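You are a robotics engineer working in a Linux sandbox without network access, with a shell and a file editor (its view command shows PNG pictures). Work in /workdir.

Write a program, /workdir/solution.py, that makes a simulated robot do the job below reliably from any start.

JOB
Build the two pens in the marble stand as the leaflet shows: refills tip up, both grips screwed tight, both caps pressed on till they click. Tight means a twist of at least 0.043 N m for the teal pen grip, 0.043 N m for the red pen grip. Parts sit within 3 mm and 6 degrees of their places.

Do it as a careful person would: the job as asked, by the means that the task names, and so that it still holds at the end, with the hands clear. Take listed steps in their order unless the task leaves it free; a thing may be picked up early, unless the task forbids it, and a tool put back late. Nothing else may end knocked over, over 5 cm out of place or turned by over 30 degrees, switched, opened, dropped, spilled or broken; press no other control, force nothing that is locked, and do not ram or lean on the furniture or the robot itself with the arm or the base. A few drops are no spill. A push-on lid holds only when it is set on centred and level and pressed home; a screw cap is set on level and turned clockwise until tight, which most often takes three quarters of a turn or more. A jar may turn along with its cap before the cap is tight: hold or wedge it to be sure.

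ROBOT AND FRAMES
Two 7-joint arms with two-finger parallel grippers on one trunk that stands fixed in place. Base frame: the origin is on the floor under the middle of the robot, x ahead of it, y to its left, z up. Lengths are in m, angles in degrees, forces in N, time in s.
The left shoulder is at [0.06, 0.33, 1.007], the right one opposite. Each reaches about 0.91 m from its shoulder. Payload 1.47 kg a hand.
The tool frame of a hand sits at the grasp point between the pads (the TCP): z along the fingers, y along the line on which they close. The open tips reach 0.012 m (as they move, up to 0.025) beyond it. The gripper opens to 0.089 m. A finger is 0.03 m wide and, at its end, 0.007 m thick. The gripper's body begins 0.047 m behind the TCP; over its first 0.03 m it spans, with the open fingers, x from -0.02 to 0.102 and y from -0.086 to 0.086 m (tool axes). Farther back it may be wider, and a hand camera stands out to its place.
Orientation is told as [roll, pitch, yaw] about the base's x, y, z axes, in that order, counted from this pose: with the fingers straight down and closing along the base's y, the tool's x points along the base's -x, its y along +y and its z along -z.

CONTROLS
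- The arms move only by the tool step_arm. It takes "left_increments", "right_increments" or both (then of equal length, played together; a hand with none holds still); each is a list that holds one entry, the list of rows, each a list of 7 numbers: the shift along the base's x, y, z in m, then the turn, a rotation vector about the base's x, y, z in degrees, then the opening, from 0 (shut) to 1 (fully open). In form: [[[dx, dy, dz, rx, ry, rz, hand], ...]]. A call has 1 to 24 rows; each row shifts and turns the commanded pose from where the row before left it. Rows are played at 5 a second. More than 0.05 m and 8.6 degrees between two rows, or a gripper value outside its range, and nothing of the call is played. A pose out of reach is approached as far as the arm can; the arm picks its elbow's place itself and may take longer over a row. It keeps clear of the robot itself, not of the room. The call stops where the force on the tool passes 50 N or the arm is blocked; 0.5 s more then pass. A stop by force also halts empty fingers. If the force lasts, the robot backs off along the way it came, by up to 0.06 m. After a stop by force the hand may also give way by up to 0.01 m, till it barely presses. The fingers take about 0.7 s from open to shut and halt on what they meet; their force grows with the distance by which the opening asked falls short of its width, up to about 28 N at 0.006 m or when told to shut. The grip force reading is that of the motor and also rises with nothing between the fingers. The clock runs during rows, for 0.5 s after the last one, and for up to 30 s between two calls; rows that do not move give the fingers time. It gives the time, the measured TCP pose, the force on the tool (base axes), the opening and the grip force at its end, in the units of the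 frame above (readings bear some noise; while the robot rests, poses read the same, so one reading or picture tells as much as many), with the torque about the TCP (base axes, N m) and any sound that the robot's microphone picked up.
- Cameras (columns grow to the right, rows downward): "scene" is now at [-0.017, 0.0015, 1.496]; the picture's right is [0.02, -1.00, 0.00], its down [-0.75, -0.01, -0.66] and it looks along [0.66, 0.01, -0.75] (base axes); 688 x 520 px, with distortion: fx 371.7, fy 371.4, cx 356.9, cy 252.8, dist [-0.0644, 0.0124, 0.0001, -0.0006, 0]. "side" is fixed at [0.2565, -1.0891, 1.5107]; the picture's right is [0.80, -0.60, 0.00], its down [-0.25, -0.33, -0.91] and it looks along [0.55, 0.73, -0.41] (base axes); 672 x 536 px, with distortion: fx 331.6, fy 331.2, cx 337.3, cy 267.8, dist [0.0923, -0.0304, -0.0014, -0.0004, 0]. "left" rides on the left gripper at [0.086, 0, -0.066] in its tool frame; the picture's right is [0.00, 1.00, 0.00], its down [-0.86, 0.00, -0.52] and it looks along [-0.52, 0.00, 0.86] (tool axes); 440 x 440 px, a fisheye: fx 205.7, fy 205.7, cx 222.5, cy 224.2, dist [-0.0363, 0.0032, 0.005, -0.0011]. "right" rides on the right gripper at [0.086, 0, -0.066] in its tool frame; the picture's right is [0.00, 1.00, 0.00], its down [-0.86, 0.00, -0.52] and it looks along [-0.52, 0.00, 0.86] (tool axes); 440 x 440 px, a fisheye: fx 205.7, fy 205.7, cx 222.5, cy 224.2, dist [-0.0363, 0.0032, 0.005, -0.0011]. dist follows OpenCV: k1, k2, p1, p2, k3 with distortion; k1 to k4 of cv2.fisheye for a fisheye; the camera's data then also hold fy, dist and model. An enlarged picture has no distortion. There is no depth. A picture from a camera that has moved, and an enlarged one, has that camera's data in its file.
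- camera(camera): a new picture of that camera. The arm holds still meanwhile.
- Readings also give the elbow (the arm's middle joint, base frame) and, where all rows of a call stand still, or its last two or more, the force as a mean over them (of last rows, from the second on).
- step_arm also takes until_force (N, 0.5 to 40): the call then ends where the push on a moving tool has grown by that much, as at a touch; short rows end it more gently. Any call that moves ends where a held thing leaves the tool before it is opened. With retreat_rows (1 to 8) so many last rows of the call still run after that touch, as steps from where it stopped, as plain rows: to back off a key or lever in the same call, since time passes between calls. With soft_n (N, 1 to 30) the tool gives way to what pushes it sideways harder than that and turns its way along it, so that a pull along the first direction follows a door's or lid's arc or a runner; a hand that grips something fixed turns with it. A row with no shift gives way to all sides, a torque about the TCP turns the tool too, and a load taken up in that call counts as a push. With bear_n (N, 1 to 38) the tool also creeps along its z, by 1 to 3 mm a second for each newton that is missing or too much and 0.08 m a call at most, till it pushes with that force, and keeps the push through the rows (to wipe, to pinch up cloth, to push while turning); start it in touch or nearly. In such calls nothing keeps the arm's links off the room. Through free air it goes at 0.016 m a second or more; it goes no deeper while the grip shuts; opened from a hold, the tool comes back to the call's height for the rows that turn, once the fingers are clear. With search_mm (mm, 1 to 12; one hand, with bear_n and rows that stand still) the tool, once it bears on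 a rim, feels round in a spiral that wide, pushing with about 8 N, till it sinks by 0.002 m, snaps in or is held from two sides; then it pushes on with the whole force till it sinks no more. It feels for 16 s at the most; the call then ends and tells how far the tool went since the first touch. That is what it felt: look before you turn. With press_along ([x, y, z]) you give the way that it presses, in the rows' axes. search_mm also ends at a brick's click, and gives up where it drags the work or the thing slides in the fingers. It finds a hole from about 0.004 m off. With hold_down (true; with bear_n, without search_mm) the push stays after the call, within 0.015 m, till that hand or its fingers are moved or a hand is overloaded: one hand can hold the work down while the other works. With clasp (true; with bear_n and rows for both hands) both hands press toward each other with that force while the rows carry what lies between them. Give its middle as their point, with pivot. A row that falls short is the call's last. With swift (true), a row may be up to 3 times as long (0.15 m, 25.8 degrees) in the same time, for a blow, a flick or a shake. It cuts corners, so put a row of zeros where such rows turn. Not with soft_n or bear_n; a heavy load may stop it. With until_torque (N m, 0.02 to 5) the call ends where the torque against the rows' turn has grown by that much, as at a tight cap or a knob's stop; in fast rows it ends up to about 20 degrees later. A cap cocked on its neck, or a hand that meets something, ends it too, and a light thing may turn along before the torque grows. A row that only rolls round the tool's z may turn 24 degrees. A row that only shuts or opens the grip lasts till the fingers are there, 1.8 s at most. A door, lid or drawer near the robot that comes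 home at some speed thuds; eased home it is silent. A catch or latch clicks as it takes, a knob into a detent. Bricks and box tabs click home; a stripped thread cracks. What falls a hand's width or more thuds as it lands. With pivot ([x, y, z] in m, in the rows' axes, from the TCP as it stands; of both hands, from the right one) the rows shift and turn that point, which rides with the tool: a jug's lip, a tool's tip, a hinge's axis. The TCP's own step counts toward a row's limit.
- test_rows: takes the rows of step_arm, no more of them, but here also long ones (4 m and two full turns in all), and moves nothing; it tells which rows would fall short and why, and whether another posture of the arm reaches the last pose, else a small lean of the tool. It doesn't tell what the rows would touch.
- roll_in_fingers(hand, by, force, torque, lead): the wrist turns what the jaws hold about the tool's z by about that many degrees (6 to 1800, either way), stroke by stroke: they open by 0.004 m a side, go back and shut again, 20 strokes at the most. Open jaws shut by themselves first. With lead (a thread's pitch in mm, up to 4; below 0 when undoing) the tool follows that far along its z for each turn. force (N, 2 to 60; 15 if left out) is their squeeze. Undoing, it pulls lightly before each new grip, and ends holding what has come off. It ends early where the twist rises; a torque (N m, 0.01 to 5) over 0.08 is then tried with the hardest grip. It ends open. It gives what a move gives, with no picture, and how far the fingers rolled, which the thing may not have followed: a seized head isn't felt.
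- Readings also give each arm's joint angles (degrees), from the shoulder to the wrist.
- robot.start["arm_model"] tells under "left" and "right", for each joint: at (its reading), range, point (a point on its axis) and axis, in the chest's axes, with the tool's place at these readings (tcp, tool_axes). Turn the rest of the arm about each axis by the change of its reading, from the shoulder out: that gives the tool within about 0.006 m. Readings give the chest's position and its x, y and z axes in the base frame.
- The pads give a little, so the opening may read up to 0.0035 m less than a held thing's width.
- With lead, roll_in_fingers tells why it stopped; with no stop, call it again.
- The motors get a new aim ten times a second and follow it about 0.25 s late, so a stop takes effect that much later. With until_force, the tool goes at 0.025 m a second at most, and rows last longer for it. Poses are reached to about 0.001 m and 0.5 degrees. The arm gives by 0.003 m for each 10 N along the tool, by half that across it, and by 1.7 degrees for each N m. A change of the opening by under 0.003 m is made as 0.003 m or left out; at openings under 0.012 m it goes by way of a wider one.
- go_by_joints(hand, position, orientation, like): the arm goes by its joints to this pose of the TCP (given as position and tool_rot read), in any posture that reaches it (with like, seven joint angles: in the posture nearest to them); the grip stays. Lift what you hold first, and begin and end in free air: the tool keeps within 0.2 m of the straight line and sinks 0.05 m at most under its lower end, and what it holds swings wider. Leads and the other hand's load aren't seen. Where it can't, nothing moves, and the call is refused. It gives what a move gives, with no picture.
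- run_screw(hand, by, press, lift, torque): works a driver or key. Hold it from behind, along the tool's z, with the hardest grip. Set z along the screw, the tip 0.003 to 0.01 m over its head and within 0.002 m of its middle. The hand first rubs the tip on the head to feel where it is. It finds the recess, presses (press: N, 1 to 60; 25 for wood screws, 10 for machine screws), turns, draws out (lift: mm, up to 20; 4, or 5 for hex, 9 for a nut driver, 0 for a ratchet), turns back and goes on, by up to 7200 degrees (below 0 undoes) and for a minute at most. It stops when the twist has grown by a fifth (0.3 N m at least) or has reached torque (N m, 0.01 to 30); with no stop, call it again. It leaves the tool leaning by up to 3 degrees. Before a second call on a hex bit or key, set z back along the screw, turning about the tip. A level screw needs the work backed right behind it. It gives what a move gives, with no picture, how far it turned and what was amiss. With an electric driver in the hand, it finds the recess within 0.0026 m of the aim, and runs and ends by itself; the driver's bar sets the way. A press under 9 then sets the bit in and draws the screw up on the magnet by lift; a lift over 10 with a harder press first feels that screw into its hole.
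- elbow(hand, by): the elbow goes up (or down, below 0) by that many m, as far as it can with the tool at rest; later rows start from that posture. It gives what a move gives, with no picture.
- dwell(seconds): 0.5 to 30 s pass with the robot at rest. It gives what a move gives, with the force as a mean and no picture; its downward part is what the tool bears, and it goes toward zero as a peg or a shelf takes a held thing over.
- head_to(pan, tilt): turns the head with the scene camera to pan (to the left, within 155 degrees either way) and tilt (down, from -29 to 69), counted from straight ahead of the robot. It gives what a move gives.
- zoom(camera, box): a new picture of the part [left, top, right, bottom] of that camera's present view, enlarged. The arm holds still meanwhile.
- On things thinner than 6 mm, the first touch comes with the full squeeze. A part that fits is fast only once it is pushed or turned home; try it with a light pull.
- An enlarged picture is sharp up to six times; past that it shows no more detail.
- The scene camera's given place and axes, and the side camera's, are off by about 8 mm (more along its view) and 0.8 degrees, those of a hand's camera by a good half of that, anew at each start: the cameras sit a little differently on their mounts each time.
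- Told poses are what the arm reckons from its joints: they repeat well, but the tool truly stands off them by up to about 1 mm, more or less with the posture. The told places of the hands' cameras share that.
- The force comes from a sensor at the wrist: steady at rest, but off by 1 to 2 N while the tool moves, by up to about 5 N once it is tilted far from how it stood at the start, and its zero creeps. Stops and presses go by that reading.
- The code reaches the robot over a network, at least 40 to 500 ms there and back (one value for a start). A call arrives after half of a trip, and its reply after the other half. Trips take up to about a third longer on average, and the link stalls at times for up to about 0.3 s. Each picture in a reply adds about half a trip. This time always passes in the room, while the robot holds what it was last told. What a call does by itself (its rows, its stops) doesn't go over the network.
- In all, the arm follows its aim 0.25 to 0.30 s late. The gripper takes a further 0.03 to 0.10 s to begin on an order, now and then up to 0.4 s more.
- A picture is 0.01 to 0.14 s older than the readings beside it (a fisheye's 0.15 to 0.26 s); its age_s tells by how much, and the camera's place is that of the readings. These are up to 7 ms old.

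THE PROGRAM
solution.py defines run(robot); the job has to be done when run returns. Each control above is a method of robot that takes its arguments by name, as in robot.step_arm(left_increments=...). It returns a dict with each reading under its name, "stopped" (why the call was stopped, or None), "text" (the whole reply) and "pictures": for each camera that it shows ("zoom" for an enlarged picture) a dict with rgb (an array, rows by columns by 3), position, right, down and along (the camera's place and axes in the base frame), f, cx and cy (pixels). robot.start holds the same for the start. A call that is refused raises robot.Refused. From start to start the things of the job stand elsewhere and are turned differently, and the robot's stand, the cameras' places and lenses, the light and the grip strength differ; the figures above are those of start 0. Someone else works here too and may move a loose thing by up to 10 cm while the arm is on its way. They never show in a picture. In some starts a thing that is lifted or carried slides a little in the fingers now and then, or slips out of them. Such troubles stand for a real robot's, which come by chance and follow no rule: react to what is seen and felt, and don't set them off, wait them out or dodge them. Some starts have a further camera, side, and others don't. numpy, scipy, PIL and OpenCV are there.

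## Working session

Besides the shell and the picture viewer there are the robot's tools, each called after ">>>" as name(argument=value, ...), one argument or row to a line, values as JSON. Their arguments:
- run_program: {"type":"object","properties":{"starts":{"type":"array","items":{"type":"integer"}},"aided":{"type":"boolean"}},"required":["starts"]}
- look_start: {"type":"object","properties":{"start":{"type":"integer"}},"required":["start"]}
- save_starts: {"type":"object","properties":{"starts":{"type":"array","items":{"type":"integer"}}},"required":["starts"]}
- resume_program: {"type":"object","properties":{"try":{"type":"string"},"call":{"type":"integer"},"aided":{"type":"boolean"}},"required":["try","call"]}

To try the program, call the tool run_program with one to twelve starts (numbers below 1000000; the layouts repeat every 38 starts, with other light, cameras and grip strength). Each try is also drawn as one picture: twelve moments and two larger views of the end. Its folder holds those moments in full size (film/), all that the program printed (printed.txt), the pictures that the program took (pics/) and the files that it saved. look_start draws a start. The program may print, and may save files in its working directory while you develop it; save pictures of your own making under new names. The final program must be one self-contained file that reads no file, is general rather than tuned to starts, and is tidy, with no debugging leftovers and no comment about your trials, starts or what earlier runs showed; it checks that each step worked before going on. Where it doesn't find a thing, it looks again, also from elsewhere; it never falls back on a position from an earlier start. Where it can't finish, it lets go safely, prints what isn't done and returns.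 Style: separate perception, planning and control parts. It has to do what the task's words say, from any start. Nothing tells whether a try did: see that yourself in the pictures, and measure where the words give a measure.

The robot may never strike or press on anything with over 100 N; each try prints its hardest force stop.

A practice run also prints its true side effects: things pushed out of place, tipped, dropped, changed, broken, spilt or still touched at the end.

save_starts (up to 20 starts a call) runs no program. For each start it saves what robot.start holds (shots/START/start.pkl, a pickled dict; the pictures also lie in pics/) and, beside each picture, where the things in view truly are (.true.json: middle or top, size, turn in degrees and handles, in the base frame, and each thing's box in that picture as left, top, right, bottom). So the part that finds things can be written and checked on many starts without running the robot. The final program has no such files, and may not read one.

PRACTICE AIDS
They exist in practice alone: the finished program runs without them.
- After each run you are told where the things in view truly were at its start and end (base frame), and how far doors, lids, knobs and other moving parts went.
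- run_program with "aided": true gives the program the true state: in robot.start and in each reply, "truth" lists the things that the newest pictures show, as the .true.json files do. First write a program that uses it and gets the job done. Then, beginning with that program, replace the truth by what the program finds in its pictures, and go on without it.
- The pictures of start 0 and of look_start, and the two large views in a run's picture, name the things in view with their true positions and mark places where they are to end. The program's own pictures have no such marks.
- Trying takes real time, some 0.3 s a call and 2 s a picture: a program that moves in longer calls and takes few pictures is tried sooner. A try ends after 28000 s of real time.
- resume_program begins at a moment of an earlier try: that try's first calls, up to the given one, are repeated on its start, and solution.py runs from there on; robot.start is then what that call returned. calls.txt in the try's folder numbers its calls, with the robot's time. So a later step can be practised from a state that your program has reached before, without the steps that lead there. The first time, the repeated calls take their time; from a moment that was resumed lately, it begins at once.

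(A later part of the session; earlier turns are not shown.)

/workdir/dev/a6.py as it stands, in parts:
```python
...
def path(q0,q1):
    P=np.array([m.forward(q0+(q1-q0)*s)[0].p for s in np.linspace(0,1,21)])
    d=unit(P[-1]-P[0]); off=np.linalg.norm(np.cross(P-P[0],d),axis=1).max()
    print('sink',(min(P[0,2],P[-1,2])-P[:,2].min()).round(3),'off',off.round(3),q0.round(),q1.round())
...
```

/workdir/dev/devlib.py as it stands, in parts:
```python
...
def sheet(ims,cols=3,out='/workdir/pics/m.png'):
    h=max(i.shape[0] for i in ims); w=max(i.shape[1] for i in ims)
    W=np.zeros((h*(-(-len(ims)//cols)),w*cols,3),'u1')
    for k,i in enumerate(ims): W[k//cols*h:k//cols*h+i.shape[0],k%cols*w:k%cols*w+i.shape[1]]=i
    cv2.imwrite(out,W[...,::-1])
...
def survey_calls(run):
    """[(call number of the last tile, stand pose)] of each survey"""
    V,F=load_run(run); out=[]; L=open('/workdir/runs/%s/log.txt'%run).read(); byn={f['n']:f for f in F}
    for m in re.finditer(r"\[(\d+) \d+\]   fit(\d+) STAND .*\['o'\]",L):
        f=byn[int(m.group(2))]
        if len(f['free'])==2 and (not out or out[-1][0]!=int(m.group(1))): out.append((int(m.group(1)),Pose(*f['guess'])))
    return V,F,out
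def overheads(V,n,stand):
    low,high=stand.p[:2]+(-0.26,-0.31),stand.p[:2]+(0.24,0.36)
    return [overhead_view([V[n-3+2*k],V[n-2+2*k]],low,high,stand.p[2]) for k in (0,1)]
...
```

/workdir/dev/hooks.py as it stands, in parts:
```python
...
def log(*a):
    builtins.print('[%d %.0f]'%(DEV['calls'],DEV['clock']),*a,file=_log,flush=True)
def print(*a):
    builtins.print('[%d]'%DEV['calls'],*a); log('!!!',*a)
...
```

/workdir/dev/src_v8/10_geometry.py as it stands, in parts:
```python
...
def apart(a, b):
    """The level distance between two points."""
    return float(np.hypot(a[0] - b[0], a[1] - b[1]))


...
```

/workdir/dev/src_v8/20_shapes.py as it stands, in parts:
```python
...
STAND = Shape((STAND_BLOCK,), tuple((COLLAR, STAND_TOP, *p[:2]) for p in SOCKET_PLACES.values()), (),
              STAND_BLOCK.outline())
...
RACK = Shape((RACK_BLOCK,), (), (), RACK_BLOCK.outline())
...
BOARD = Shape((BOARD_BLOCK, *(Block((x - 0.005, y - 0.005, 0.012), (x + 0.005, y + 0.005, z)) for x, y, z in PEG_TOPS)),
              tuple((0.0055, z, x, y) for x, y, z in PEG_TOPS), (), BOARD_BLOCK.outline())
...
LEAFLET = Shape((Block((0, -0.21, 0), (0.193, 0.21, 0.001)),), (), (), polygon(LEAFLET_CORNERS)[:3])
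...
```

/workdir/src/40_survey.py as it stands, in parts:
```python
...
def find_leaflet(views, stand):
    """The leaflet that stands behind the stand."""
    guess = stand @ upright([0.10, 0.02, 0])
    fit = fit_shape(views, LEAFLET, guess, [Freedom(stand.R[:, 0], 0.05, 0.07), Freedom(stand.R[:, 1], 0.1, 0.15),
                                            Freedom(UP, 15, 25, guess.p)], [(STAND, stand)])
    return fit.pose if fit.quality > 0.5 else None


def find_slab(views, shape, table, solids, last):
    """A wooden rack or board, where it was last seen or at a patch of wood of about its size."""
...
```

```bash
cd /workdir && grep -c "passed its limit" runs/04[356]_start*/log.txt | grep -v ":0"; grep "passed its limit" runs/046_start375/log.txt | cut -c1-600; sed -n 186,192p runs/046_start375/calls.txt | cut -c1-400; ls runs/046_start375 | head -20; cat src/25_world.py
```

```text
runs/046_start375/log.txt:1
[190 368]    . r 2  [718.2, 79.1, 872.4] F [-0.5, 0.7, 1.0] T [-0.08, -0.05, -0.05] op 0.0179 q [22, 49, 14, 74, -15, 28, 3] {'stopped': 'stopped in row 1 (right hand): the force on the tool passed its limit at 50 N (the readings are from after the', 'stops so far': '1, the hardest at 50 N'}
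186 354.8 s step_arm
187 356.1 s step_arm
188 361.6 s step_arm
189 367.4 s step_arm
190 368.1 s step_arm
191 371.6 s step_arm
192 371.8 s zoom
calls.txt
dev.pkl
film
film.png
log.txt
pics
printed.txt
solution.py


# ======================================================================================
# What is known of the parts and where things are
# ======================================================================================

@dataclass(frozen=True, eq=False)
class Kind:
    """One kind of pen part. Heights in the pen count from the socket's floor."""
    name: str
    shape: Shape
    widths: tuple           # least and most between the pads
    seat: float             # height of its foot in the finished pen
    entry: float            # height at which its foot meets the pen on the way down
    engaged: float          # with its foot lower than this it may be let go
    pad_limit: float        # the pads that bring it have to stay above this height
    standing_holds: tuple   # heights on the part for the pads' lowest corner, the best first
    lying_holds: tuple      # the same for the middle of the pads, when it lies
    coloured: bool = False
    slot: tuple = ()        # x and z of its foot in the rack
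    travel: float = 0.0     # how far above its seat it rests until it is screwed or pressed

    @property
    def radius(self):
        return self.widths[0] / 2


BARRELS = Kind('barrel', BARREL, (0.017, 0.0197), 0.0, 0.032, 0.020, 0.035, (0.067, 0.076, 0.052),
               (0.066, 0.054, 0.042), True, (0.055, 0.006))
RINGS = Kind('ring', RING, (0.0186, 0.019), SHOULDER, NECK.z1, 0.0925, 0.089, (0.0015,), (0.014,))
REFILLS = Kind('refill', REFILL, (0.006, 0.006), 0.005, NECK.z1, 0.060, 0.0975, (0.088, 0.075),
               (0.086, 0.072, 0.058), False, (0.0, 0.006))
GRIPS = Kind('grip', GRIP, (0.0115, 0.0122), 0.089, 0.131, 0.0945, 0.0975, (0.011,), (0.027, 0.031), True,
             (-0.055, 0.021), 0.003)
CAPS = Kind('cap', CAP, (0.017, 0.0192), 0.098, 0.131, 0.116, 0.0975, (0.016,),
            (0.026, 0.021, 0.031, 0.016, 0.036, 0.011, 0.040), True, (), 0.002)
KINDS = (BARRELS, RINGS, REFILLS, GRIPS, CAPS)      # in the leaflet's order
RACK_COLUMNS = (0.026, -0.026)


@dataclass(eq=False)
class Part:
    kind: Kind
    colour: str             # None for rings and refills, which suit either pen
    pose: Pose

    @property
    def middle(self):
        return self.pose.at(self.kind.shape.length / 2)

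    @property
    def stands(self):
        return self.pose.stands

    @property
    def skin(self):
        return self.pose(self.kind.shape.skin)


class Scene:
    """The poses of the things on the table; None for one that has not been seen."""

    def __init__(self):
        self.stand = self.leaflet = self.rack = self.board = None
        self.loose, self.in_hand = [], []
        self.pens = {colour: [] for colour in COLOURS}
        self.failed_grasps = []

    @property
    def table(self):
        return self.stand.p[2]

    def in_pen(self, colour, height):
        """The pose of a part whose foot is at this height in a pen."""
        return self.stand @ upright(SOCKET_PLACES[colour] + (SOCKET_FLOOR + height) * UP)

    def move_stand(self, pose):
        for part in itertools.chain(*self.pens.values()):
            part.pose = pose @ self.stand.inverse @ part.pose
        self.stand = pose

    def has(self, kind, colour):
        return any(part.kind is kind for part in self.pens[colour])

    def supply(self, kind, colour):
        return [part for part in self.loose if part.kind is kind and part.colour in (colour, None)]

    def missing(self, kind, colour=None):
        """How many parts of a kind, or of that colour, are neither in a pen, nor in a hand, nor found."""
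        pens = [colour] if colour else COLOURS
        found = [part for part in self.loose + self.in_hand if part.kind is kind and colour in (None, part.colour)]
        return sum(not self.has(kind, pen) for pen in pens) - len(found)

    def with_part(self, old, new):
        """A copy of the scene in which one loose part is another."""
        scene = copy.copy(self)
        scene.loose = [new if part is old else part for part in self.loose]
        return scene

    def fixtures(self):
        return [(shape, pose) for shape, pose in ((STAND, self.stand), (RACK, self.rack), (BOARD, self.board)) if pose]

    def solids(self, without=()):
        parts = self.loose + [part for pen in self.pens.values() for part in pen]
        return self.fixtures() + [(part.kind.shape, part.pose) for part in parts if part not in without]

    def leaflet_sheet(self):
        """Points on the leaflet; while it is unseen, wherever it may be behind the stand."""
        if self.leaflet:
            return self.leaflet(LEAFLET_SHEET)
        return self.stand(LEAFLET_SHEET + 0.06 * EX)

    def obstacles(self, without=()):
        return np.vstack([pose(shape.skin) for shape, pose in self.solids(without)] + [self.leaflet_sheet()])

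    def ceiling(self):
        """The height above which nothing but the leaflet stands, even with the next parts in the pens."""
        coming = KINDS[:1 + max(2, *map(len, self.pens.values()))]
        return max([pose(shape.skin)[:, 2].max() for shape, pose in self.solids()]
                   + [self.table + SOCKET_FLOOR + kind.seat + kind.travel + kind.shape.length for kind in coming])

    def support(self, point):
        """The height of what a thing at this place would rest on."""
        tops = [shape.body[0].high[2] for shape, pose in self.fixtures()
                if shape.body[0].contains(np.r_[pose.inverse(point)[:2], 0.005])]
        return self.table + max(tops, default=0.0)
```

```bash
cd /workdir && cat > dev/a57.py <<'EOF'
import re,sys,glob
rows=[]
for f in sorted(glob.glob('runs/04[356]_start*/log.txt')):
    L=open(f).read().split('\n')
    kind=None;prev=None
    for l in L:
        m=re.search(r'>> fit (\w+)',l)
        if m: kind=m.group(1)
        m=re.match(r'\[(\d+) \d+\]\s+\. (\w) (\d+) (\{.*?\})? ?\[([\d., -]+)\] F \[([\d., -]+)\] T \[.*?\] op ([\d.]+)',l)
        if m:
            cur=(int(m.group(1)),m.group(4),eval(m.group(5)),eval(m.group(6)),float(m.group(7)),'stopped' in l)
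            if prev and prev[1] and 'until_force' in prev[1] and cur[4]>prev[4]+0.005:
                rows.append((kind,f[5:18],prev[0],prev[2][2],prev[3][2],prev[5],cur[3][2]))
            prev=cur
import numpy as np
for k in ('barrel','ring','refill','grip','cap'):
    r=[x for x in rows if x[0]==k]
    print(k,len(r),'stopped',sum(x[5] for x in r),'Fz',np.percentile([x[4] for x in r],[0,25,50,75,100]).round(1),'after',np.percentile([x[6] for x in r],[0,50,100]).round(1))
EOF
python3 dev/a57.py; grep -n "def tip_reach" -A8 src/*.py; sed -n 1,207p src/20_shapes.py | grep -n "BOARD" 
```

```text
barrel 73 stopped 43 Fz [-1.2  0.5  0.9  2.3  3.5] after [-1.   0.2  1.8]
ring 72 stopped 13 Fz [0.1 1.2 1.9 2.5 3.8] after [-0.8  0.1  1. ]
refill 72 stopped 1 Fz [-1.4  0.6  1.4  2.1  3.6] after [-1.2  1.   4.8]
grip 72 stopped 48 Fz [-0.1  0.7  1.2  2.1  4. ] after [-0.9  0.3  1.7]
cap 113 stopped 59 Fz [-1.9  0.7  1.2  2.3  5.9] after [-2.   0.6  4.9]
src/20_shapes.py:172:def tip_reach(opening):
src/20_shapes.py-173-    """How far the finger tips stand beyond the TCP; the linkage swings them as they open."""
src/20_shapes.py-174-    return np.sqrt(0.055 ** 2 - (opening / 2 - 0.009) ** 2) - 0.030
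src/20_shapes.py-175-
src/20_shapes.py-176-
src/20_shapes.py-177-def gripper_boxes(opening):
src/20_shapes.py-178-    """The hand as boxes (low corner, high corner) in the tool frame, mirrored in y."""
src/20_shapes.py-179-    pad, tip = opening / 2, tip_reach(opening)
src/20_shapes.py-180-    knuckle = 0.062 + 0.27 * opening
156:BOARD_BLOCK = Block((-0.055, -0.048, 0), (0.055, 0.048, 0.012))
157:BOARD = Shape((BOARD_BLOCK, *(Block((x - 0.005, y - 0.005, 0.012), (x + 0.005, y + 0.005, z)) for x, y, z in PEG_TOPS)),
158:              tuple((0.0055, z, x, y) for x, y, z in PEG_TOPS), (), BOARD_BLOCK.outline())
```

```bash
cd /workdir && cat dev/devlib.py; cat dev/t_survey.py; cat src/20_shapes.py | sed -n 100,207p
```

```text
import glob,pickle,sys
src=''.join(open(f).read() for f in sorted(glob.glob('/workdir/src/*.py')))
exec(compile(src,'all_src','exec'),globals())
def overlay(view,fit,shape,solids=(),scale=1,gamma=0.7,text=None):
    im=(255*(view.rgb/255)**gamma).astype('u1')
    im=cv2.resize(im,None,fx=scale,fy=scale)
    pts,n=visible_edges(view,shape,fit.pose,solids)
    if len(pts):
        px,found=match_edges(view,pts,n,2.0)
        for u,f in zip((view.project(pts)+.5)*scale-.5,found): cv2.circle(im,(int(round(u[0])),int(round(u[1]))),0 if scale==1 else 1,(0,255,0) if f else (255,0,255),-1)
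    cv2.putText(im,text or '%.2f'%fit.quality,(5,15),0,0.5,(255,255,0))
    return im
def sheet(ims,cols=3,out='/workdir/pics/m.png'):
    h=max(i.shape[0] for i in ims); w=max(i.shape[1] for i in ims)
    W=np.zeros((h*(-(-len(ims)//cols)),w*cols,3),'u1')
    for k,i in enumerate(ims): W[k//cols*h:k//cols*h+i.shape[0],k%cols*w:k%cols*w+i.shape[1]]=i
    cv2.imwrite(out,W[...,::-1])
def xview(e,corr=None):
    pic=e['pic']; h=e['h']
    tool=Pose(np.array(e['read'][h+'_position']),axes_from_told(e['read'][h+'_tool_rot']))
    U,_,V=np.linalg.svd(np.array([pic['right'],pic['down'],pic['along']]).T)
    cam=Pose(np.array(pic['position']),U@V).toward(tool@CAMERA_MOUNT,0.5)
    return View(pic,cam if corr is None else cam@corr,tool,e['read'][h+'_opening'])
def load_survey(d):
    o=pickle.load(open(d+'/survey.pkl','rb')); V={'left':[],'right':[]}
    for e in o['views']:
        V[e['side']].append(View(e['rgb'],e['f'],e['c'],Pose(e['cp'],e['cR']),Pose(e['tp'],e['tR']),e['op']))
    return V,list(o['truth'].values())
import os,re
from PIL import Image
def run_views(d):
    d=d if d.startswith('/') else '/workdir/runs/'+d
    ps=sorted(glob.glob(d+'/pics/*_zoom.png'),key=lambda f:int(os.path.basename(f).split('_')[0])); vs=sorted(glob.glob(d+'/view*.npz'),key=lambda f:int(re.findall(r'\d+',os.path.basename(f))[0]))
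    ps=ps[len(ps)-len(vs):]; out={}
    for p,f in zip(ps,vs):
        e=np.load(f); v=View(np.array(Image.open(p).convert('RGB')),float(e['f']),e['c'],Pose(e['cp'],e['cR']),Pose(e['tp'],e['tR']),float(e['op']))
        v.tag=int(re.findall(r'\d+',os.path.basename(f))[0]); v.pic=int(os.path.basename(p).split('_')[0]); v.side=str(e['side']); out[v.tag]=v
    return out
def load_run(d):
    d=d if d.startswith('/') else '/workdir/runs/'+d
    o=pickle.load(open(d+'/dev.pkl','rb')); V={}
    pics=sorted(glob.glob(d+'/pics/*_zoom.png'),key=lambda f:int(os.path.basename(f).split('_')[0]))
    tags=sorted(o['views']); pics=pics[len(pics)-len(tags):]
    class Lazy(dict):
        def __missing__(s,k):
            e=o['views'][k]; p=pics[tags.index(k)]
            v=View(np.array(Image.open(p).convert('RGB')),e['f'],e['c'],Pose(e['cp'],e['cR']),Pose(e['tp'],e['tR']),e['op'])
            v.tag=k; v.side=e['side']; v.truth=e['truth']; v.file=p; s[k]=v; return v
    L=Lazy(); L.tags=tags
    return L,o['fits']
def fit_of(f): return Fit(Pose(*f['pose']),f['q'],[])
def solids_of(f): return [(globals()[n],Pose(*p)) for n,p in f['solids']]
def frees_of(f): return [Freedom(*x) for x in f['free']]
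def survey_calls(run):
    """[(call number of the last tile, stand pose)] of each survey"""
    V,F=load_run(run); out=[]; L=open('/workdir/runs/%s/log.txt'%run).read(); byn={f['n']:f for f in F}
    for m in re.finditer(r"\[(\d+) \d+\]   fit(\d+) STAND .*\['o'\]",L):
        f=byn[int(m.group(2))]
        if len(f['free'])==2 and (not out or out[-1][0]!=int(m.group(1))): out.append((int(m.group(1)),Pose(*f['guess'])))
    return V,F,out
def overheads(V,n,stand):
    low,high=stand.p[:2]+(-0.26,-0.31),stand.p[:2]+(0.24,0.36)
    return [overhead_view([V[n-3+2*k],V[n-2+2*k]],low,high,stand.p[2]) for k in (0,1)]
def load_state(run,call):
    o=pickle.load(open('/workdir/runs/%s/dev.pkl'%run,'rb')); R=o['states'][max(k for k in o['states'] if k<=call)]
    P=lambda p:p and Pose(np.array(p[0]),np.array(p[1])); PP=lambda q:Part(KINDS[q[0]],q[1],P(q[2])); s=Scene()
    for n,p in R['fix'].items(): setattr(s,n,P(p))
    s.loose=[PP(q) for q in R['loose']]; s.pens={c:[PP(q) for q in R['pens'][c]] for c in COLOURS}
    return s,[ArmModel(R['start'],k) for k in SIDES]
# t_survey.py SRC out RUNPREFIX.. : replay find_loose on the first survey of each run and after each drop; compare with the truth
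import sys
exec(open('/workdir/dev/devlib.py').read().replace('/workdir/src/',sys.argv[1]))
from multiprocessing import Pool
import time
def work(run):
    V,F,S=survey_calls(run); L=open('/workdir/runs/%s/log.txt'%run).read(); out=[]
    drops=[int(m) for m in re.findall(r"\[(\d+) \d+\] !!! [^\n]*(?:injected drop|left the tool)",L)]
    ns=[S[0]]+[next(s for s in S if s[0]>d) for d in drops if S[-1][0]>d]
    states=sorted(pickle.load(open('/workdir/runs/%s/dev.pkl'%run,'rb'))['states'])
    for n,stand in ns:
        after=[k for k in states if k>=n]
        sc,arms=load_state(run,after[0]) if after else (None,None)
        before,_=load_state(run,n) if states[0]<=n else (None,None)
        if sc is None: continue
        if before: sc.pens=before.pens
        else: sc.pens={c:[] for c in COLOURS}
        tags=[]
        for t in V.tags:
            if t>n:
                if t!=(tags[-1] if tags else n)+1: break
                tags.append(t)
        truth={}
        for t in [n-3,n-2,n-1,n]+tags:
            for x in V[t].truth: truth[(x['name'],tuple(np.round(x['centre'],2)))]=x
        truth=[x for x in truth.values() if any(k.name in x['name'].split()[-1] for k in KINDS)]
        racked=[x for x in truth if sc.rack and x['tilt']<5 and 'ring' not in x['name'] and 'cap' not in x['name'] and RACK_BLOCK.contains(np.r_[sc.rack.inverse(np.array(x['centre']))[:2],.01])]
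        sc.loose=[]
        for x in racked:
            k=next(k for k in KINDS if k.name==x['name'].split()[-1]); sc.loose.append(Part(k,x['name'].split()[0] if k.coloured else None,upright(np.array(x['centre'])-UP*k.shape.length/2,sc.rack.yaw)))
        want=[x for x in truth if x not in racked and min(apart(x['centre'],sc.in_pen(c,0).p) for c in COLOURS)>.008 and x['centre'][2]>.7]
        def close_up(place,reach):
            best=[min((np.linalg.norm(V[t].project(place)-220)+abs(V[t].pixel_size(place)*220-reach*1.4)*2000,t) for t in tags if V[t].side==side) for side in SIDES]
            return sorted([V[t] for _,t in best],key=lambda v:apart(v.tool.p,place))
        k0=len(sc.loose); t0=time.time()
        for o in overheads(V,n,stand): find_loose(sc,o,close_up)
        found=sc.loose[k0:]
        for x in want:
            c=[p for p in found if p.kind.name==x['name'].split()[-1] and apart(p.middle,x['centre'])<.012]
            if c:
                p=c[0]; found.remove(p); tl=angle_between(p.pose.axis,UP); e=abs(tl-x['tilt']); e=min(e,abs(180-tl-x['tilt'])) if p.kind is RINGS else e
                out.append((run,n,x['name'],x['tilt'],round(1e3*apart(p.middle,x['centre']),1),round(1e3*(p.middle[2]-x['centre'][2]),1),round(e)))
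            else: out.append((run,n,x['name'],x['tilt'],'MISSED',x['centre']))
        out+=[(run,n,'FALSE',p.kind.name,p.middle.round(3).tolist()) for p in found]
        out.append((run,n,'time',round(time.time()-t0)))
    return out
runs=[os.path.basename(d) for p in sys.argv[3:] for d in sorted(glob.glob('/workdir/runs/%s*'%p))]
R=sum(Pool(2).map(work,runs,1),[]); pickle.dump(R,open(sys.argv[2],'wb'))
ok=[r for r in R if len(r)==7]; bad=[r for r in R if r[2]!='time' and (len(r)!=7 or r[4]>3 or abs(r[5])>3 or r[6]>6)]
print(len(ok),'found; mean err %.2f'%np.mean([r[4] for r in ok]),'time %.0f'%np.mean([r[3] for r in R if r[2]=='time'])); [print(r[0][:3]+r[0][9:],*r[1:]) for r in bad]
        return [(tint or colour, np.array([1.02 * band.r0 * level(heading(eye) + a) + z * UP for a in (-40, -20, 20, 40)
                                           for z in np.linspace(band.z0, band.z1, 9)[1:-1]]))
                for band, tint in self.painted]


def polygon(corners):
    corners = np.array(corners, float)
    return tuple(zip(corners, np.roll(corners, -1, axis=0)))


def hexagon(apothem, height):
    return polygon([apothem / 0.866 * level(60 * k) + height * UP for k in range(6)])


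SHOULDER = 0.088            # height of a barrel's shoulder, on which the ring rests
HEX_BODY = Band(0, SHOULDER, 0.0085, 0.0085, hexagonal=True)
NECK = Band(SHOULDER, 0.096, 0.0068, 0.0068, 0.0053)
NECK_RIMS = ((0.00533, NECK.z1), (0.00625, NECK.z1))
BARREL = Shape((HEX_BODY, NECK), NECK_RIMS, (NECK,),
               hexagon(0.0085, SHOULDER) + hexagon(0.0085, 0)
               + tuple((a, a + SHOULDER * UP) for a, _ in hexagon(0.0085, 0)), ((HEX_BODY, None),))
BARREL_TOP = Shape(BARREL.body, NECK_RIMS, (), hexagon(0.0085, SHOULDER))

RING_BAND = Band(0, 0.008, 0.0093, 0.0093, 0.0075)
RING = Shape((RING_BAND,), ((0.0093, 0.008), (0.0075, 0.008), (0.0093, 0.0)), (RING_BAND,))

REFILL_BANDS = (Band(0, 0.103, 0.003, 0.003), Band(0.103, 0.107, 0.003, 0.0012),
                Band(0.107, 0.123, 0.0012, 0.0012), Band(0.123, 0.126, 0.0012, 0.0005))
PLUG = Band(0, 0.0115, 0.003, 0.003)
REFILL = Shape(REFILL_BANDS, ((0.003, PLUG.z0), (0.003, PLUG.z1)), REFILL_BANDS, (), ((PLUG, 'blue'),))

GRIP_BANDS = (Band(0, 0.007, 0.005, 0.005), Band(0.007, 0.0085, 0.0083, 0.0076),
              Band(0.0085, 0.0285, 0.00595, 0.00595), Band(0.0285, 0.038, 0.00595, 0.00295))
GRIP = Shape(GRIP_BANDS, ((0.0082, 0.0079), (0.00755, 0.0085), (0.006, 0.0285), (0.0029, 0.038), (0.0018, 0.038)),
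             GRIP_BANDS[:1] + GRIP_BANDS[2:], (), ((GRIP_BANDS[2], None),))

CAP_BANDS = (Band(0, 0.044, 0.0085, 0.0085), Band(0.044, 0.0465, 0.0085, 0.0085), Band(0.0465, 0.048, 0.0085, 0.005))
CAP = Shape(CAP_BANDS, ((0.0085, 0.0), (0.0085, 0.044), (0.0085, 0.0465)), CAP_BANDS[:1], (),
            ((CAP_BANDS[0], None), (CAP_BANDS[1], 'gold')))
CLIP_BAR = Block((0.0085, -0.00175, 0.013), (0.0106, 0.00175, 0.0455))      # on the cap's +x side
CLIP = Shape(CAP_BANDS + (CLIP_BAR,), (), (), CLIP_BAR.outline() + CLIP_BAR.uprights()[1:3])

# The stand, rack, board and leaflet have their origins on the table and x toward their backs.
STAND_TOP = 0.040
SOCKET_FLOOR = 0.008
SOCKET_PLACES = {'teal': 0.045 * EY, 'red': -0.045 * EY}
COLLAR = 0.015
STAND_BLOCK = Block((-0.040, -0.085, 0), (0.040, 0.085, STAND_TOP))
STAND = Shape((STAND_BLOCK,), tuple((COLLAR, STAND_TOP, *p[:2]) for p in SOCKET_PLACES.values()), (),
              STAND_BLOCK.outline())
SOCKET = Shape((Band(-0.001, 0, COLLAR, COLLAR, COLLAR),), ((COLLAR, 0.0),), (), hexagon(0.0088, 0))

RACK_BLOCK = Block((-0.080, -0.048, 0), (0.080, 0.048, 0.028))
RACK = Shape((RACK_BLOCK,), (), (), RACK_BLOCK.outline())

PEG_TOPS = tuple((x, y, z) for x, z in ((-0.030, 0.015), (0.030, 0.024)) for y in (-0.026, 0.026))
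BOARD_BLOCK = Block((-0.055, -0.048, 0), (0.055, 0.048, 0.012))
BOARD = Shape((BOARD_BLOCK, *(Block((x - 0.005, y - 0.005, 0.012), (x + 0.005, y + 0.005, z)) for x, y, z in PEG_TOPS)),
              tuple((0.0055, z, x, y) for x, y, z in PEG_TOPS), (), BOARD_BLOCK.outline())

LEAFLET_TOP = np.array([0.13, 0, 0.265])    # the sheet leans back from its lower edge to here
LEAFLET_CORNERS = [-0.21 * EY + 0.6 * LEAFLET_TOP, -0.21 * EY, 0.21 * EY, 0.21 * EY + 0.6 * LEAFLET_TOP]
LEAFLET_SHEET = np.array([s * LEAFLET_TOP + y * EY
                          for s in np.linspace(0, 1, 21) for y in np.linspace(-0.21, 0.21, 36)])
LEAFLET = Shape((Block((0, -0.21, 0), (0.193, 0.21, 0.001)),), (), (), polygon(LEAFLET_CORNERS)[:3])

FULL_OPENING = 0.089
PAD_HALF_WIDTH = 0.016
CAMERA_MOUNT = Pose(np.array([0.086, 0, -0.066]),
                    np.array([[0, 1, 0], [-0.8562, 0, -0.5167], [-0.5167, 0, 0.8562]]).T)


def tip_reach(opening):
    """How far the finger tips stand beyond the TCP; the linkage swings them as they open."""
    return np.sqrt(0.055 ** 2 - (opening / 2 - 0.009) ** 2) - 0.030


def gripper_boxes(opening):
    """The hand as boxes (low corner, high corner) in the tool frame, mirrored in y."""
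    pad, tip = opening / 2, tip_reach(opening)
    knuckle = 0.062 + 0.27 * opening
    return np.array([
        [(-0.016, pad, tip - 0.010), (0.016, pad + 0.007, tip)],
        [(-0.016, pad, tip - 0.042), (0.016, pad + 0.013, tip - 0.010)],
        [(-0.014, pad + 0.002, -0.047), (0.014, pad + 0.022, tip - 0.042)],
        [(-0.014, pad + 0.002, -0.050), (0.014, knuckle - 0.012, tip - 0.052)],
        [(-0.014, 0.030, -0.085), (0.014, knuckle, tip - 0.062)],
        [(-0.020, 0, -0.062), (0.030, 0.052, -0.047)],
        [(-0.026, 0, -0.085), (0.034, 0.052, -0.062)],
        [(-0.038, 0, -0.160), (0.038, 0.052, -0.085)],
        [(-0.056, 0, -0.127), (-0.030, 0.019, -0.083)],
        [(0.030, 0, -0.130), (0.080, 0.010, -0.070)],
        [(0.068, 0, -0.098), (0.110, 0.020, -0.058)],
        [(-0.050, 0, -0.300), (0.050, 0.050, -0.160)]])


def box_distances(points, boxes):
    """Distances of tool-frame points from each of the mirrored boxes."""
    points = np.array(points, np.float32)
    points[..., 1] = abs(points[..., 1])
    low, high = boxes.astype(np.float32).transpose(1, 2, 0)
    gaps = [np.maximum(low[k] - points[..., k, None], points[..., k, None] - high[k]) for k in range(3)]
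    return np.sqrt(sum(np.maximum(gap, 0) ** 2 for gap in gaps))


def box_corners(boxes):
    return np.array([(x, side * y, z) for box in boxes for x in box[:, 0] for y in box[:, 1]
                     for z in box[:, 2] for side in (-1, 1)])
```

```bash
cd /workdir && cat > dev/t_slab.py <<'EOF'
# t_slab.py RUNPREFIX.. : replay find_slab on the first survey of each run; compare with the truth
import sys
exec(open('/workdir/dev/devlib.py').read())
from multiprocessing import Pool
def work(run):
    try:
        V,F,S=survey_calls(run); n,stand=S[0]
    except Exception as e: return (run,'n/a')
    views=overheads(V,n,stand)
    truth={x['name']:x for t in range(n-3,n+1) for x in V[t].truth}
    leaflet=find_leaflet(views,stand); known=[(STAND,stand)]+([(LEAFLET,leaflet)] if leaflet else [])
    q=[]
    global best_fit
    old=best_fit
    def spy(fits,floor):
        q.append(sorted([round(f.quality,2) for f in fits])[::-1][:3]); return old(fits,floor)
    best_fit=spy
    rack=find_slab(views,RACK,stand.p[2],known,None)
    board=find_slab(views,BOARD,stand.p[2],known+([(RACK,rack)] if rack else []),None)
    best_fit=old
    out=[run]
    for pose,word in ((rack,'rack'),(board,'board')):
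        x=next((x for k,x in truth.items() if word in k),None)
        out.append('MISSED' if not pose else '?' if x is None else round(1e3*apart(pose.p,x['centre']),1))
    return (*out,q)
runs=[os.path.basename(d) for p in sys.argv[1:] for d in sorted(glob.glob('/workdir/runs/%s*'%p))]
for r in Pool(2).map(work,runs,1): print(*r)
EOF
time python3 dev/t_slab.py 046_start379 035_start313 046_start375; python3 - <<'EOF'
exec(open('/workdir/dev/devlib.py').read())
ims=[]
for run in ('046_start379','035_start313'):
    V,F,S=survey_calls(run); n,stand=S[0]
    print([ (x['name'],np.round(x['centre'],3).tolist()) for x in V[n].truth if 'pen' not in x['name']])
    for o in overheads(V,n,stand): ims.append(np.clip(o.rgb,0,255).astype('u1'))
sheet(ims,2)
EOF
```

```text
046_start379 1.2 0.4 [[0.9, 0.39, 0.37], [0.65, 0.65, 0.34]]
035_start313 1.6 1.4 [[0.87, 0.35, 0.26], [0.89, 0.42]]
046_start375 1.9 0.8 [[0.83, 0.44, 0.44], [0.81, 0.41]]
[('brass ring', [0.565, -0.295, 0.744]), ('brass ring', [0.517, -0.142, 0.744]), ('barrel rack', [0.625, 0.136, 0.754]), ('peg board', [0.696, -0.232, 0.752]), ('leaflet', [0.911, -0.044, 0.873]), ('letter w block', [0.829, 0.284, 0.752]), ('diamond border block', [0.76, 0.36, 0.752])]
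[('brass ring', [0.711, -0.289, 0.744]), ('brass ring', [0.638, -0.081, 0.744]), ('barrel rack', [0.632, 0.109, 0.754]), ('peg board', [0.621, -0.295, 0.752]), ('leaflet', [0.895, -0.134, 0.873]), ('diamond border block', [0.76, 0.31, 0.752]), ('letter w block', [0.829, 0.234, 0.752])]
real	0m9.702s
user	0m11.405s
sys	0m0.998s
```

View /workdir/pics/m.png

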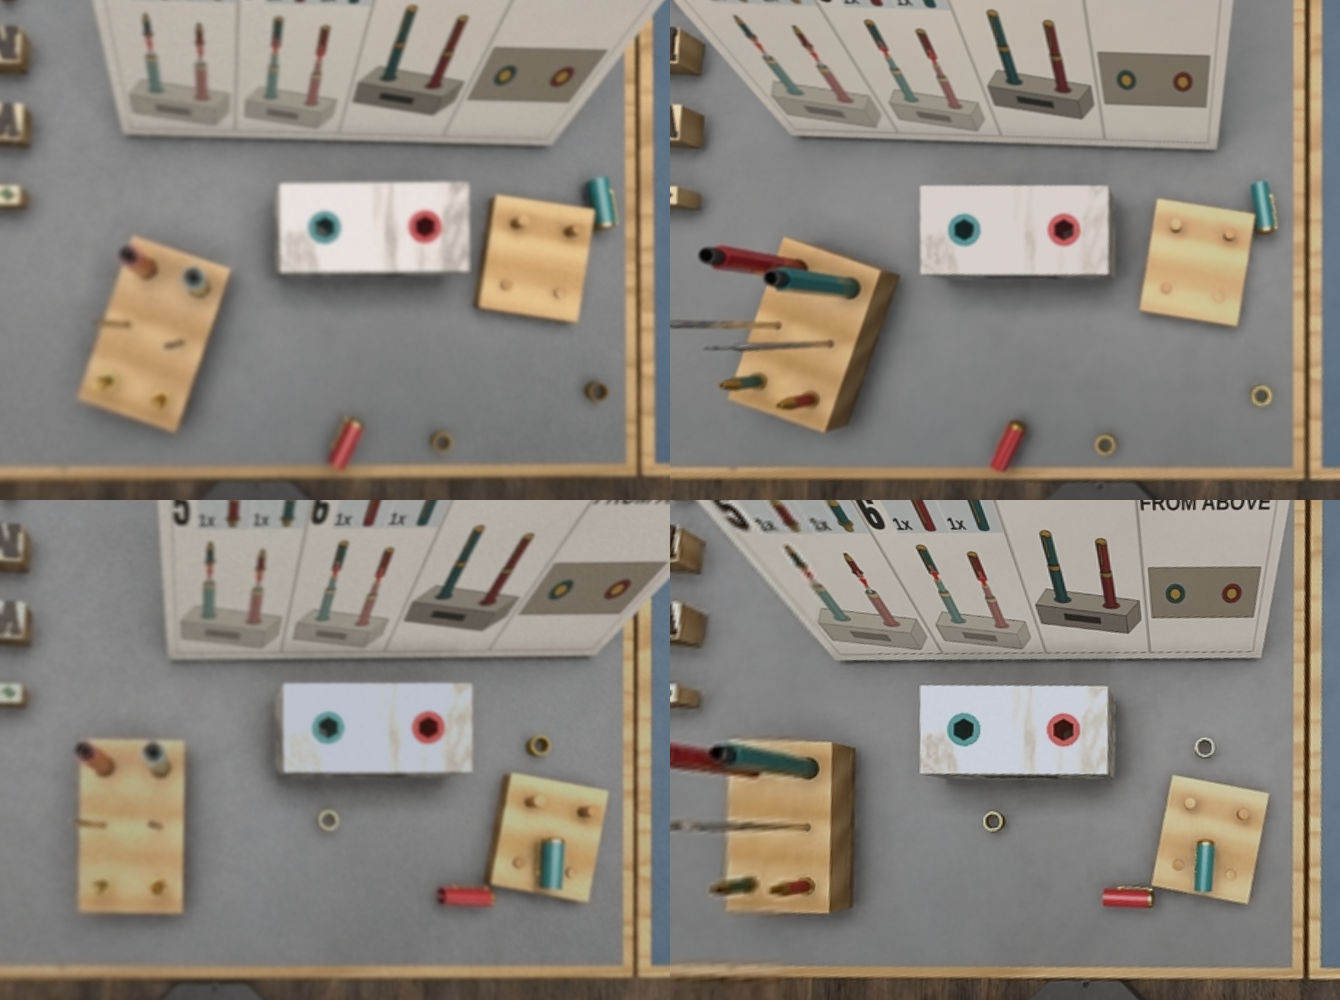

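```bash
cd /workdir && grep -E "BOARD|Trouble|>> (survey|recover)|plan_pick|plan_shift" runs/046_start379/log.txt | cut -c1-220 | head -60; cat runs/046_start379/printed.txt | head; cat src/30_vision.py | sed -n 1,200p
```

```text
[53 117] >> recover  
[60 126]   fit41 BOARD q0.65 [696.4, -232.1, 740.1] d [-4.0, 1.8, 0.0] ax [0.0, 0.0, 57.3] yaw -9.3 ['o', 'o']
[60 126]   fit42 BOARD q0.34 [691.6, -224.7, 740.1] d [-8.8, 9.2, 0.0] ax [0.0, 0.0, 57.3] yaw 80.9 ['o', 'o']
[60 126]   fit43 BOARD q0.65 [696.2, -232.1, 740.1] d [0.2, -0.3, 0.0] ax [0.0, 0.0, 57.3] yaw -9.3 ['o', 'o']
[60 126]   fit44 BOARD q0.32 [691.8, -224.8, 740.1] d [-4.3, 7.0, 0.0] ax [0.0, 0.0, 57.3] yaw 80.8 ['o', 'o']
[72 126] << plan_pick ('left', 'tilt', 22, 'held', [-36.5, 0.0, 89.0], 'gap', 0.007, 'az', -19)
[98 222] << plan_pick ('left', 'tilt', 30, 'held', [-46.5, 0.0, 84.8], 'gap', 0.007, 'az', -19)
[126 280] << plan_pick ('left', 'tilt', 30, 'held', [-13.7, 0.0, 28.0], 'gap', 0.007, 'az', -48)
[152 333] << plan_pick ('right', 'tilt', 14, 'held', [-8.6, -0.0, 28.4], 'gap', 0.007, 'az', -24)
[158 350] !!! Trouble with getting the red pen's ring put in place: the ring is not where it was.
[158 350] >> recover  
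[165 361]   fit212 BOARD q0.58 [696.5, -232.5, 740.1] d [0.1, -0.4, 0.0] ax [0.0, 0.0, 57.3] yaw -9.2 ['o', 'o']
[165 361]   fit213 BOARD q0.58 [696.3, -232.4, 740.1] d [-4.4, -1.2, 0.0] ax [0.0, 0.0, 57.3] yaw -9.2 ['o', 'o']
[165 361]   fit214 BOARD q0.35 [691.1, -225.3, 740.1] d [-9.6, 6.0, 0.0] ax [0.0, 0.0, 57.3] yaw 81.6 ['o', 'o']
[165 361]   fit215 BOARD q0.58 [696.5, -232.5, 740.1] d [0.1, -0.4, 0.0] ax [0.0, 0.0, 57.3] yaw -9.1 ['o', 'o']
[165 361]   fit216 BOARD q0.35 [691.6, -225.5, 740.1] d [-4.8, 6.5, 0.0] ax [0.0, 0.0, 57.3] yaw 81.0 ['o', 'o']
[181 402] << plan_pick ('right', 'tilt', 14, 'held', [-8.6, -0.0, 28.4], 'gap', 0.007, 'az', -24)
[204 447] << plan_pick ('right', 'tilt', 30, 'held', [-57.0, -0.0, 102.6], 'gap', 0.007, 'az', 41)
[232 508] << plan_pick ('right', 'tilt', 22, 'held', [-44.4, 0.0, 108.1], 'gap', 0.007, 'az', 41)
[258 564] << plan_pick ('right', 'tilt', 22, 'held', [-15.5, -0.0, 37.0], 'gap', 0.007, 'az', 41)
[348 771] << plan_pick ('right', 'tilt', 22, 'held', [-15.5, 0.0, 37.0], 'gap', 0.007, 'az', 41)
[420 921] << plan_pick ('right', 'tilt', 62, 'held', [-14.6, 0.0, 33.1], 'gap', 0.007, 'az', -169)
[426 934] << plan_pick ('right', 'tilt', 62, 'held', [-23.5, 0.0, 37.8], 'gap', 0.007, 'az', -171)
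[433 948] !!! Trouble with getting the teal pen's cap put in place: the fingers met something beside the cap.
[433 948] >> recover  
[442 964]   fit380 BOARD q0.55 [697.4, -231.7, 740.1] d [-4.1, 2.7, 0.0] ax [0.0, 0.0, 57.3] yaw -9.2 ['o', 'o']
[442 964]   fit381 BOARD q0.34 [689.8, -237.1, 740.1] d [-11.7, -2.7, 0.0] ax [0.0, 0.0, 57.3] yaw 80.9 ['o', 'o']
[459 1006] << plan_pick ('right', 'tilt', 62, 'held', [-10.2, 0.0, 30.8], 'gap', 0.007, 'az', -170)
[467 1028] << plan_pick ('right', 'tilt', 54, 'held', [-7.1, 0.0, 32.9], 'gap', 0.007, 'az', -171)
[474 1043] !!! Trouble with getting the teal pen's cap put in place: the fingers met something beside the cap.
[474 1043] >> recover  
[483 1059]   fit524 BOARD q0.65 [696.1, -231.9, 740.1] d [-2.9, 2.0, 0.0] ax [0.0, 0.0, 57.3] yaw -9.6 ['o', 'o']
[483 1059]   fit525 BOARD q0.36 [690.1, -224.2, 740.1] d [-8.9, 9.7, 0.0] ax [0.0, 0.0, 57.3] yaw 80.8 ['o', 'o']
[483 1059]   fit526 BOARD q0.65 [696.2, -231.9, 740.1] d [0.3, -0.3, 0.0] ax [0.0, 0.0, 57.3] yaw -9.6 ['o', 'o']
[483 1059]   fit527 BOARD q0.36 [690.1, -224.1, 740.1] d [-5.9, 7.5, 0.0] ax [0.0, 0.0, 57.3] yaw 80.7 ['o', 'o']
[497 1098] << plan_pick ('right', 'tilt', 62, 'held', [2.6, 0.0, 28.2], 'gap', 0.007, 'az', -169)
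[504 1118] << plan_pick ('right', 'tilt', 54, 'held', [4.1, 0.0, 29.3], 'gap', 0.007, 'az', -171)
[560 1240] << plan_pick ('right', 'tilt', 78, 'held', [-25.8, -0.0, 26.5], 'gap', 0.007, 'az', -25)
[158] Trouble with getting the red pen's ring put in place: the ring is not where it was.
[433] Trouble with getting the teal pen's cap put in place: the fingers met something beside the cap.
[474] Trouble with getting the teal pen's cap put in place: the fingers met something beside the cap.
clock 1366.7 calls 619

# ======================================================================================
# Perception: pictures and the fitting of shapes to their edges
# ======================================================================================

def sample(image, pixels):
    """Bilinear samples of an image at pixels of any leading shape; zero outside."""
    flat = np.asarray(pixels, np.float32).reshape(-1, 2)
    padded = np.zeros((-(-len(flat) // 1024) * 1024, 2), np.float32)
    padded[:len(flat)] = flat
    values = cv2.remap(image, padded.reshape(-1, 1024, 2), None, cv2.INTER_LINEAR)
    return values.reshape(len(padded), -1)[:len(flat)].reshape(*np.shape(pixels)[:-1], -1)


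class View:
    """An undistorted picture from a hand camera, with the camera's and the tool's poses."""

    def __init__(self, rgb, f, centre, camera, tool, opening):
        self.rgb, self.f, self.centre = rgb.astype(np.float32), f, np.array(centre)
        self.camera, self.tool, self.opening = camera, tool, opening
        self.size = np.array(rgb.shape[1::-1])
        self._slopes = {}

    def project(self, points):
        local = (points - self.camera.p) @ self.camera.R
        return self.centre + self.f * local[..., :2] / np.maximum(local[..., 2:], 1e-3)

    def at_height(self, pixels, height):
        plane = (np.asarray(pixels, float) - self.centre) / self.f
        rays = np.concatenate([plane, np.ones_like(plane[..., :1])], -1) @ self.camera.R.T
        return self.camera.p + rays * (height - self.camera.p[2]) / rays[..., 2:]

    def pixel_size(self, point):
        return float((point - self.camera.p) @ self.camera.axis / self.f)

    @cached_property
    def tints(self):
        """For each colour that matters, how much each pixel has it, from 0 to 1."""
        smooth = cv2.GaussianBlur(self.rgb, (0, 0), 0.8)
        r, g, b = np.moveaxis(smooth / (smooth.max(axis=2, keepdims=True) + 12), 2, 0)
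        return {'teal': ramp(np.minimum(g, b) - r - 0.6 * abs(g - b), 0.15, 0.35),
                'red': ramp(r - np.maximum(g, b) - 1.2 * np.maximum(g - b, 0), 0.12, 0.32),
                'blue': ramp(b - np.maximum(r, g) - np.maximum(g - r, 0), 0.08, 0.22),
                'gold': ramp(np.minimum(r, g) - b, 0.15, 0.40),
                'wood': ramp(np.minimum(r - g, g - b), 0.03, 0.08) * ramp(g, 0.5, 0.6)}

    def slopes(self, blur):
        """Colour gradients along columns and rows, scaled so that a step reads as its height."""
        if blur not in self._slopes:
            smooth = cv2.GaussianBlur(np.sqrt(self.rgb + 4), (0, 0), blur)
            gain = 2.5 * np.hypot(blur, 1.0) / 8
            self._slopes[blur] = [gain * cv2.Sobel(smooth, cv2.CV_32F, *d) for d in ((1, 0), (0, 1))]
        return self._slopes[blur]

    def contrast(self, pixels, normals, blur):
        """Colour steps across and along the edges that have these normals."""
        return steps_across(*(sample(slope, pixels) for slope in self.slopes(blur)), normals)

    def normals(self, points, tangents):
        along = unit(self.project(points + 1e-4 * tangents) - self.project(points))
        return along[..., ::-1] * [1, -1]

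    def shows(self, points, solids=()):
        """Which points lie in the picture, hidden neither by the hand nor by (shape, pose)s."""
        pixels = self.project(points)
        seen = np.all((pixels > 3) & (pixels < self.size - 4), axis=-1)
        toward_eye = unit(self.camera.p - points)[:, None]
        steps = np.r_[np.arange(0.0006, 0.012, 0.0006), np.arange(0.012, 0.14, 0.002)]
        rays = points[:, None] + steps[:, None] * toward_eye
        for shape, pose in solids:
            local = pose.inverse(rays)
            near = np.all((local > shape.skin.min(axis=0)) & (local < shape.skin.max(axis=0)), axis=-1)
            near[near] = shape.contains(local[near])
            seen &= ~near.any(axis=1)
        steps = np.arange(0.04, 0.17, 0.003)
        before = steps < np.linalg.norm(points - self.camera.p, axis=-1)[:, None] + 0.001
        rays = self.tool.inverse(self.camera.p - steps[:, None] * toward_eye)
        gaps = box_distances(rays, gripper_boxes(self.opening)[:7])
        return seen & ~((gaps.min(axis=-1) < 0.0008) & before).any(axis=1)


def steps_across(gx, gy, normals):
    nx, ny = (normals[..., k:k + 1].astype(np.float32) for k in (0, 1))
    return np.linalg.norm(gx * nx + gy * ny, axis=-1), np.linalg.norm(gy * nx - gx * ny, axis=-1)


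def edge_merit(across, along):
    """From 0 to 1: how clearly there is an edge that runs the expected way."""
    return np.maximum(across - 1.5 * along, 0) / (across + 1.0)


@dataclass(frozen=True)
class Freedom:
    """A way in which a pose is uncertain: a shift along, or a turn about, a direction."""
    direction: np.ndarray
    span: float             # how far to search, to both sides; zero leaves it to the refinement
    sigma: float            # the expected error
    pivot: np.ndarray = None


def shifts(span, sigma=None):
    return [Freedom(d, span, sigma or span) for d in (EX, EY)]


def along_sight(view, point, span, sigma):
    return Freedom(unit(point - view.camera.p), span, sigma)


def displace(points, freedoms, amounts):
    """Points moved by rows of amounts, one for each freedom: turns first, then shifts."""
    amounts = np.atleast_2d(amounts)
    moved = np.broadcast_to(points, (len(amounts),) + points.shape)
    shift = np.zeros((len(amounts), 3))
    for freedom, amount in zip(freedoms, amounts.T):
        if freedom.pivot is None:
            shift += np.outer(amount, freedom.direction)
        elif amount.any():
            rotations = turn(np.outer(amount, freedom.direction))
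            moved = freedom.pivot + (moved - freedom.pivot) @ rotations.transpose(0, 2, 1)
    return moved + shift[:, None]


def displaced_pose(pose, freedoms, amounts):
    frame = displace(pose(np.vstack([np.zeros(3), np.eye(3)])), freedoms, amounts)[0]
    return Pose(frame[0], (frame[1:] - frame[0]).T)


@dataclass
class Fit:
    pose: Pose
    quality: float          # the share of the expected edges that were found
    matches: list           # for each view: (view, points in the shape's frame, pixels, normals)


def visible_edges(view, shape, pose, solids):
    points, tangents = shape.edges(pose.inverse(view.camera.p), max(0.0006, 2 * view.pixel_size(pose.p)))
    points, tangents = pose(points), tangents @ pose.R.T
    seen = view.shows(points, [(shape, pose), *solids])
    return points[seen], view.normals(points[seen], tangents[seen])


def visible_paint(view, shape, pose, colour, solids):
    bands = [(tint, pose(points)) for tint, points in shape.paint(pose.inverse(view.camera.p), colour)]
    seen = [(tint, points[view.shows(points, solids)]) for tint, points in bands if tint]
    return [(tint, points) for tint, points in seen if len(points)]


def tint_of(views, shape, pose, colour, solids=()):
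    """From 0 to 1: how well the worst of a part's coloured bands shows its colour."""
    values = {}
    for view in views:
        for tint, points in visible_paint(view, shape, pose, colour, solids):
            values.setdefault(tint, []).extend(sample(view.tints[tint], view.project(points)))
    return float(min(map(np.mean, values.values()), default=0.0 if shape.painted else 1.0))


def search_grid(views, points, freedoms):
    """A grid over the freedoms' spans, and its pitch in pixels."""
    moves = [max(np.linalg.norm(view.project(displace(points, [f], [f.span])[0]) - view.project(points), axis=1).max()
                 for view in views) for f in freedoms]
    pitch = 2.0
    while np.prod([2 * np.round(move / pitch) + 1 for move in moves]) > 9000:
        pitch += 0.5
    counts = [int(np.round(move / pitch)) for move in moves]
    axes = [np.arange(-count, count + 1) * f.span / max(count, 1) for f, count in zip(freedoms, counts)]
    return np.array(list(itertools.product(*axes))), pitch


def search_pose(views, shape, guess, freedoms, solids, colour):
    """The best pose on a grid over the freedoms' spans, and the grid's pitch in pixels."""
    edges = [(view, *visible_edges(view, shape, guess, solids)) for view in views]
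    edges = [(view, points[::1 + len(points) // 120], normals[::1 + len(points) // 120])
             for view, points, normals in edges if len(points) >= 8]
    if not edges:
        return guess, 3.0
    grid, pitch = search_grid([view for view, _, _ in edges], edges[0][1], freedoms)
    scores = -0.01 * ((grid / [f.sigma for f in freedoms]) ** 2).sum(axis=1)
    for view, points, normals in edges:
        paint = visible_paint(view, shape, guess, colour, solids) if colour else ()
        for first in range(0, len(grid), 2000):
            chunk = slice(first, first + 2000)
            pixels = view.project(displace(points, freedoms, grid[chunk]))
            scores[chunk] += edge_merit(*view.contrast(pixels, normals, max(1.2, 0.5 * pitch))).mean(axis=1)
            for tint, painted in paint:
                pixels = view.project(displace(painted, freedoms, grid[chunk]))
                scores[chunk] += 0.4 / len(paint) * sample(view.tints[tint], pixels).mean(axis=(1, 2))
    return displaced_pose(guess, freedoms, grid[np.argmax(scores)]), pitch


def match_edges(view, points, normals, reach):
    """For each edge point the pixel of a clear step within reach, and whether there is one."""
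    offsets = np.arange(-reach - 1, reach + 1.01, 0.5)
    pixels = view.project(points)
    across, along = view.contrast(pixels[:, None] + offsets[:, None] * normals[:, None], normals[:, None], 1.0)
    middle = across[:, 1:-1]
    peaks = (middle >= across[:, :-2]) & (middle > across[:, 2:]) & (middle > 1.5 * along[:, 1:-1]) & (middle > 0.45)
    merit = peaks * np.sqrt(middle) * np.exp(-0.5 * (offsets[1:-1] / reach) ** 2)
    best, rows = merit.argmax(axis=1), np.arange(len(points))
    before, peak, after = (across[rows, best + k] for k in range(3))
    refined = offsets[best + 1] + 0.25 * (before - after) / np.minimum(before - 2 * peak + after, -1e-6)
```

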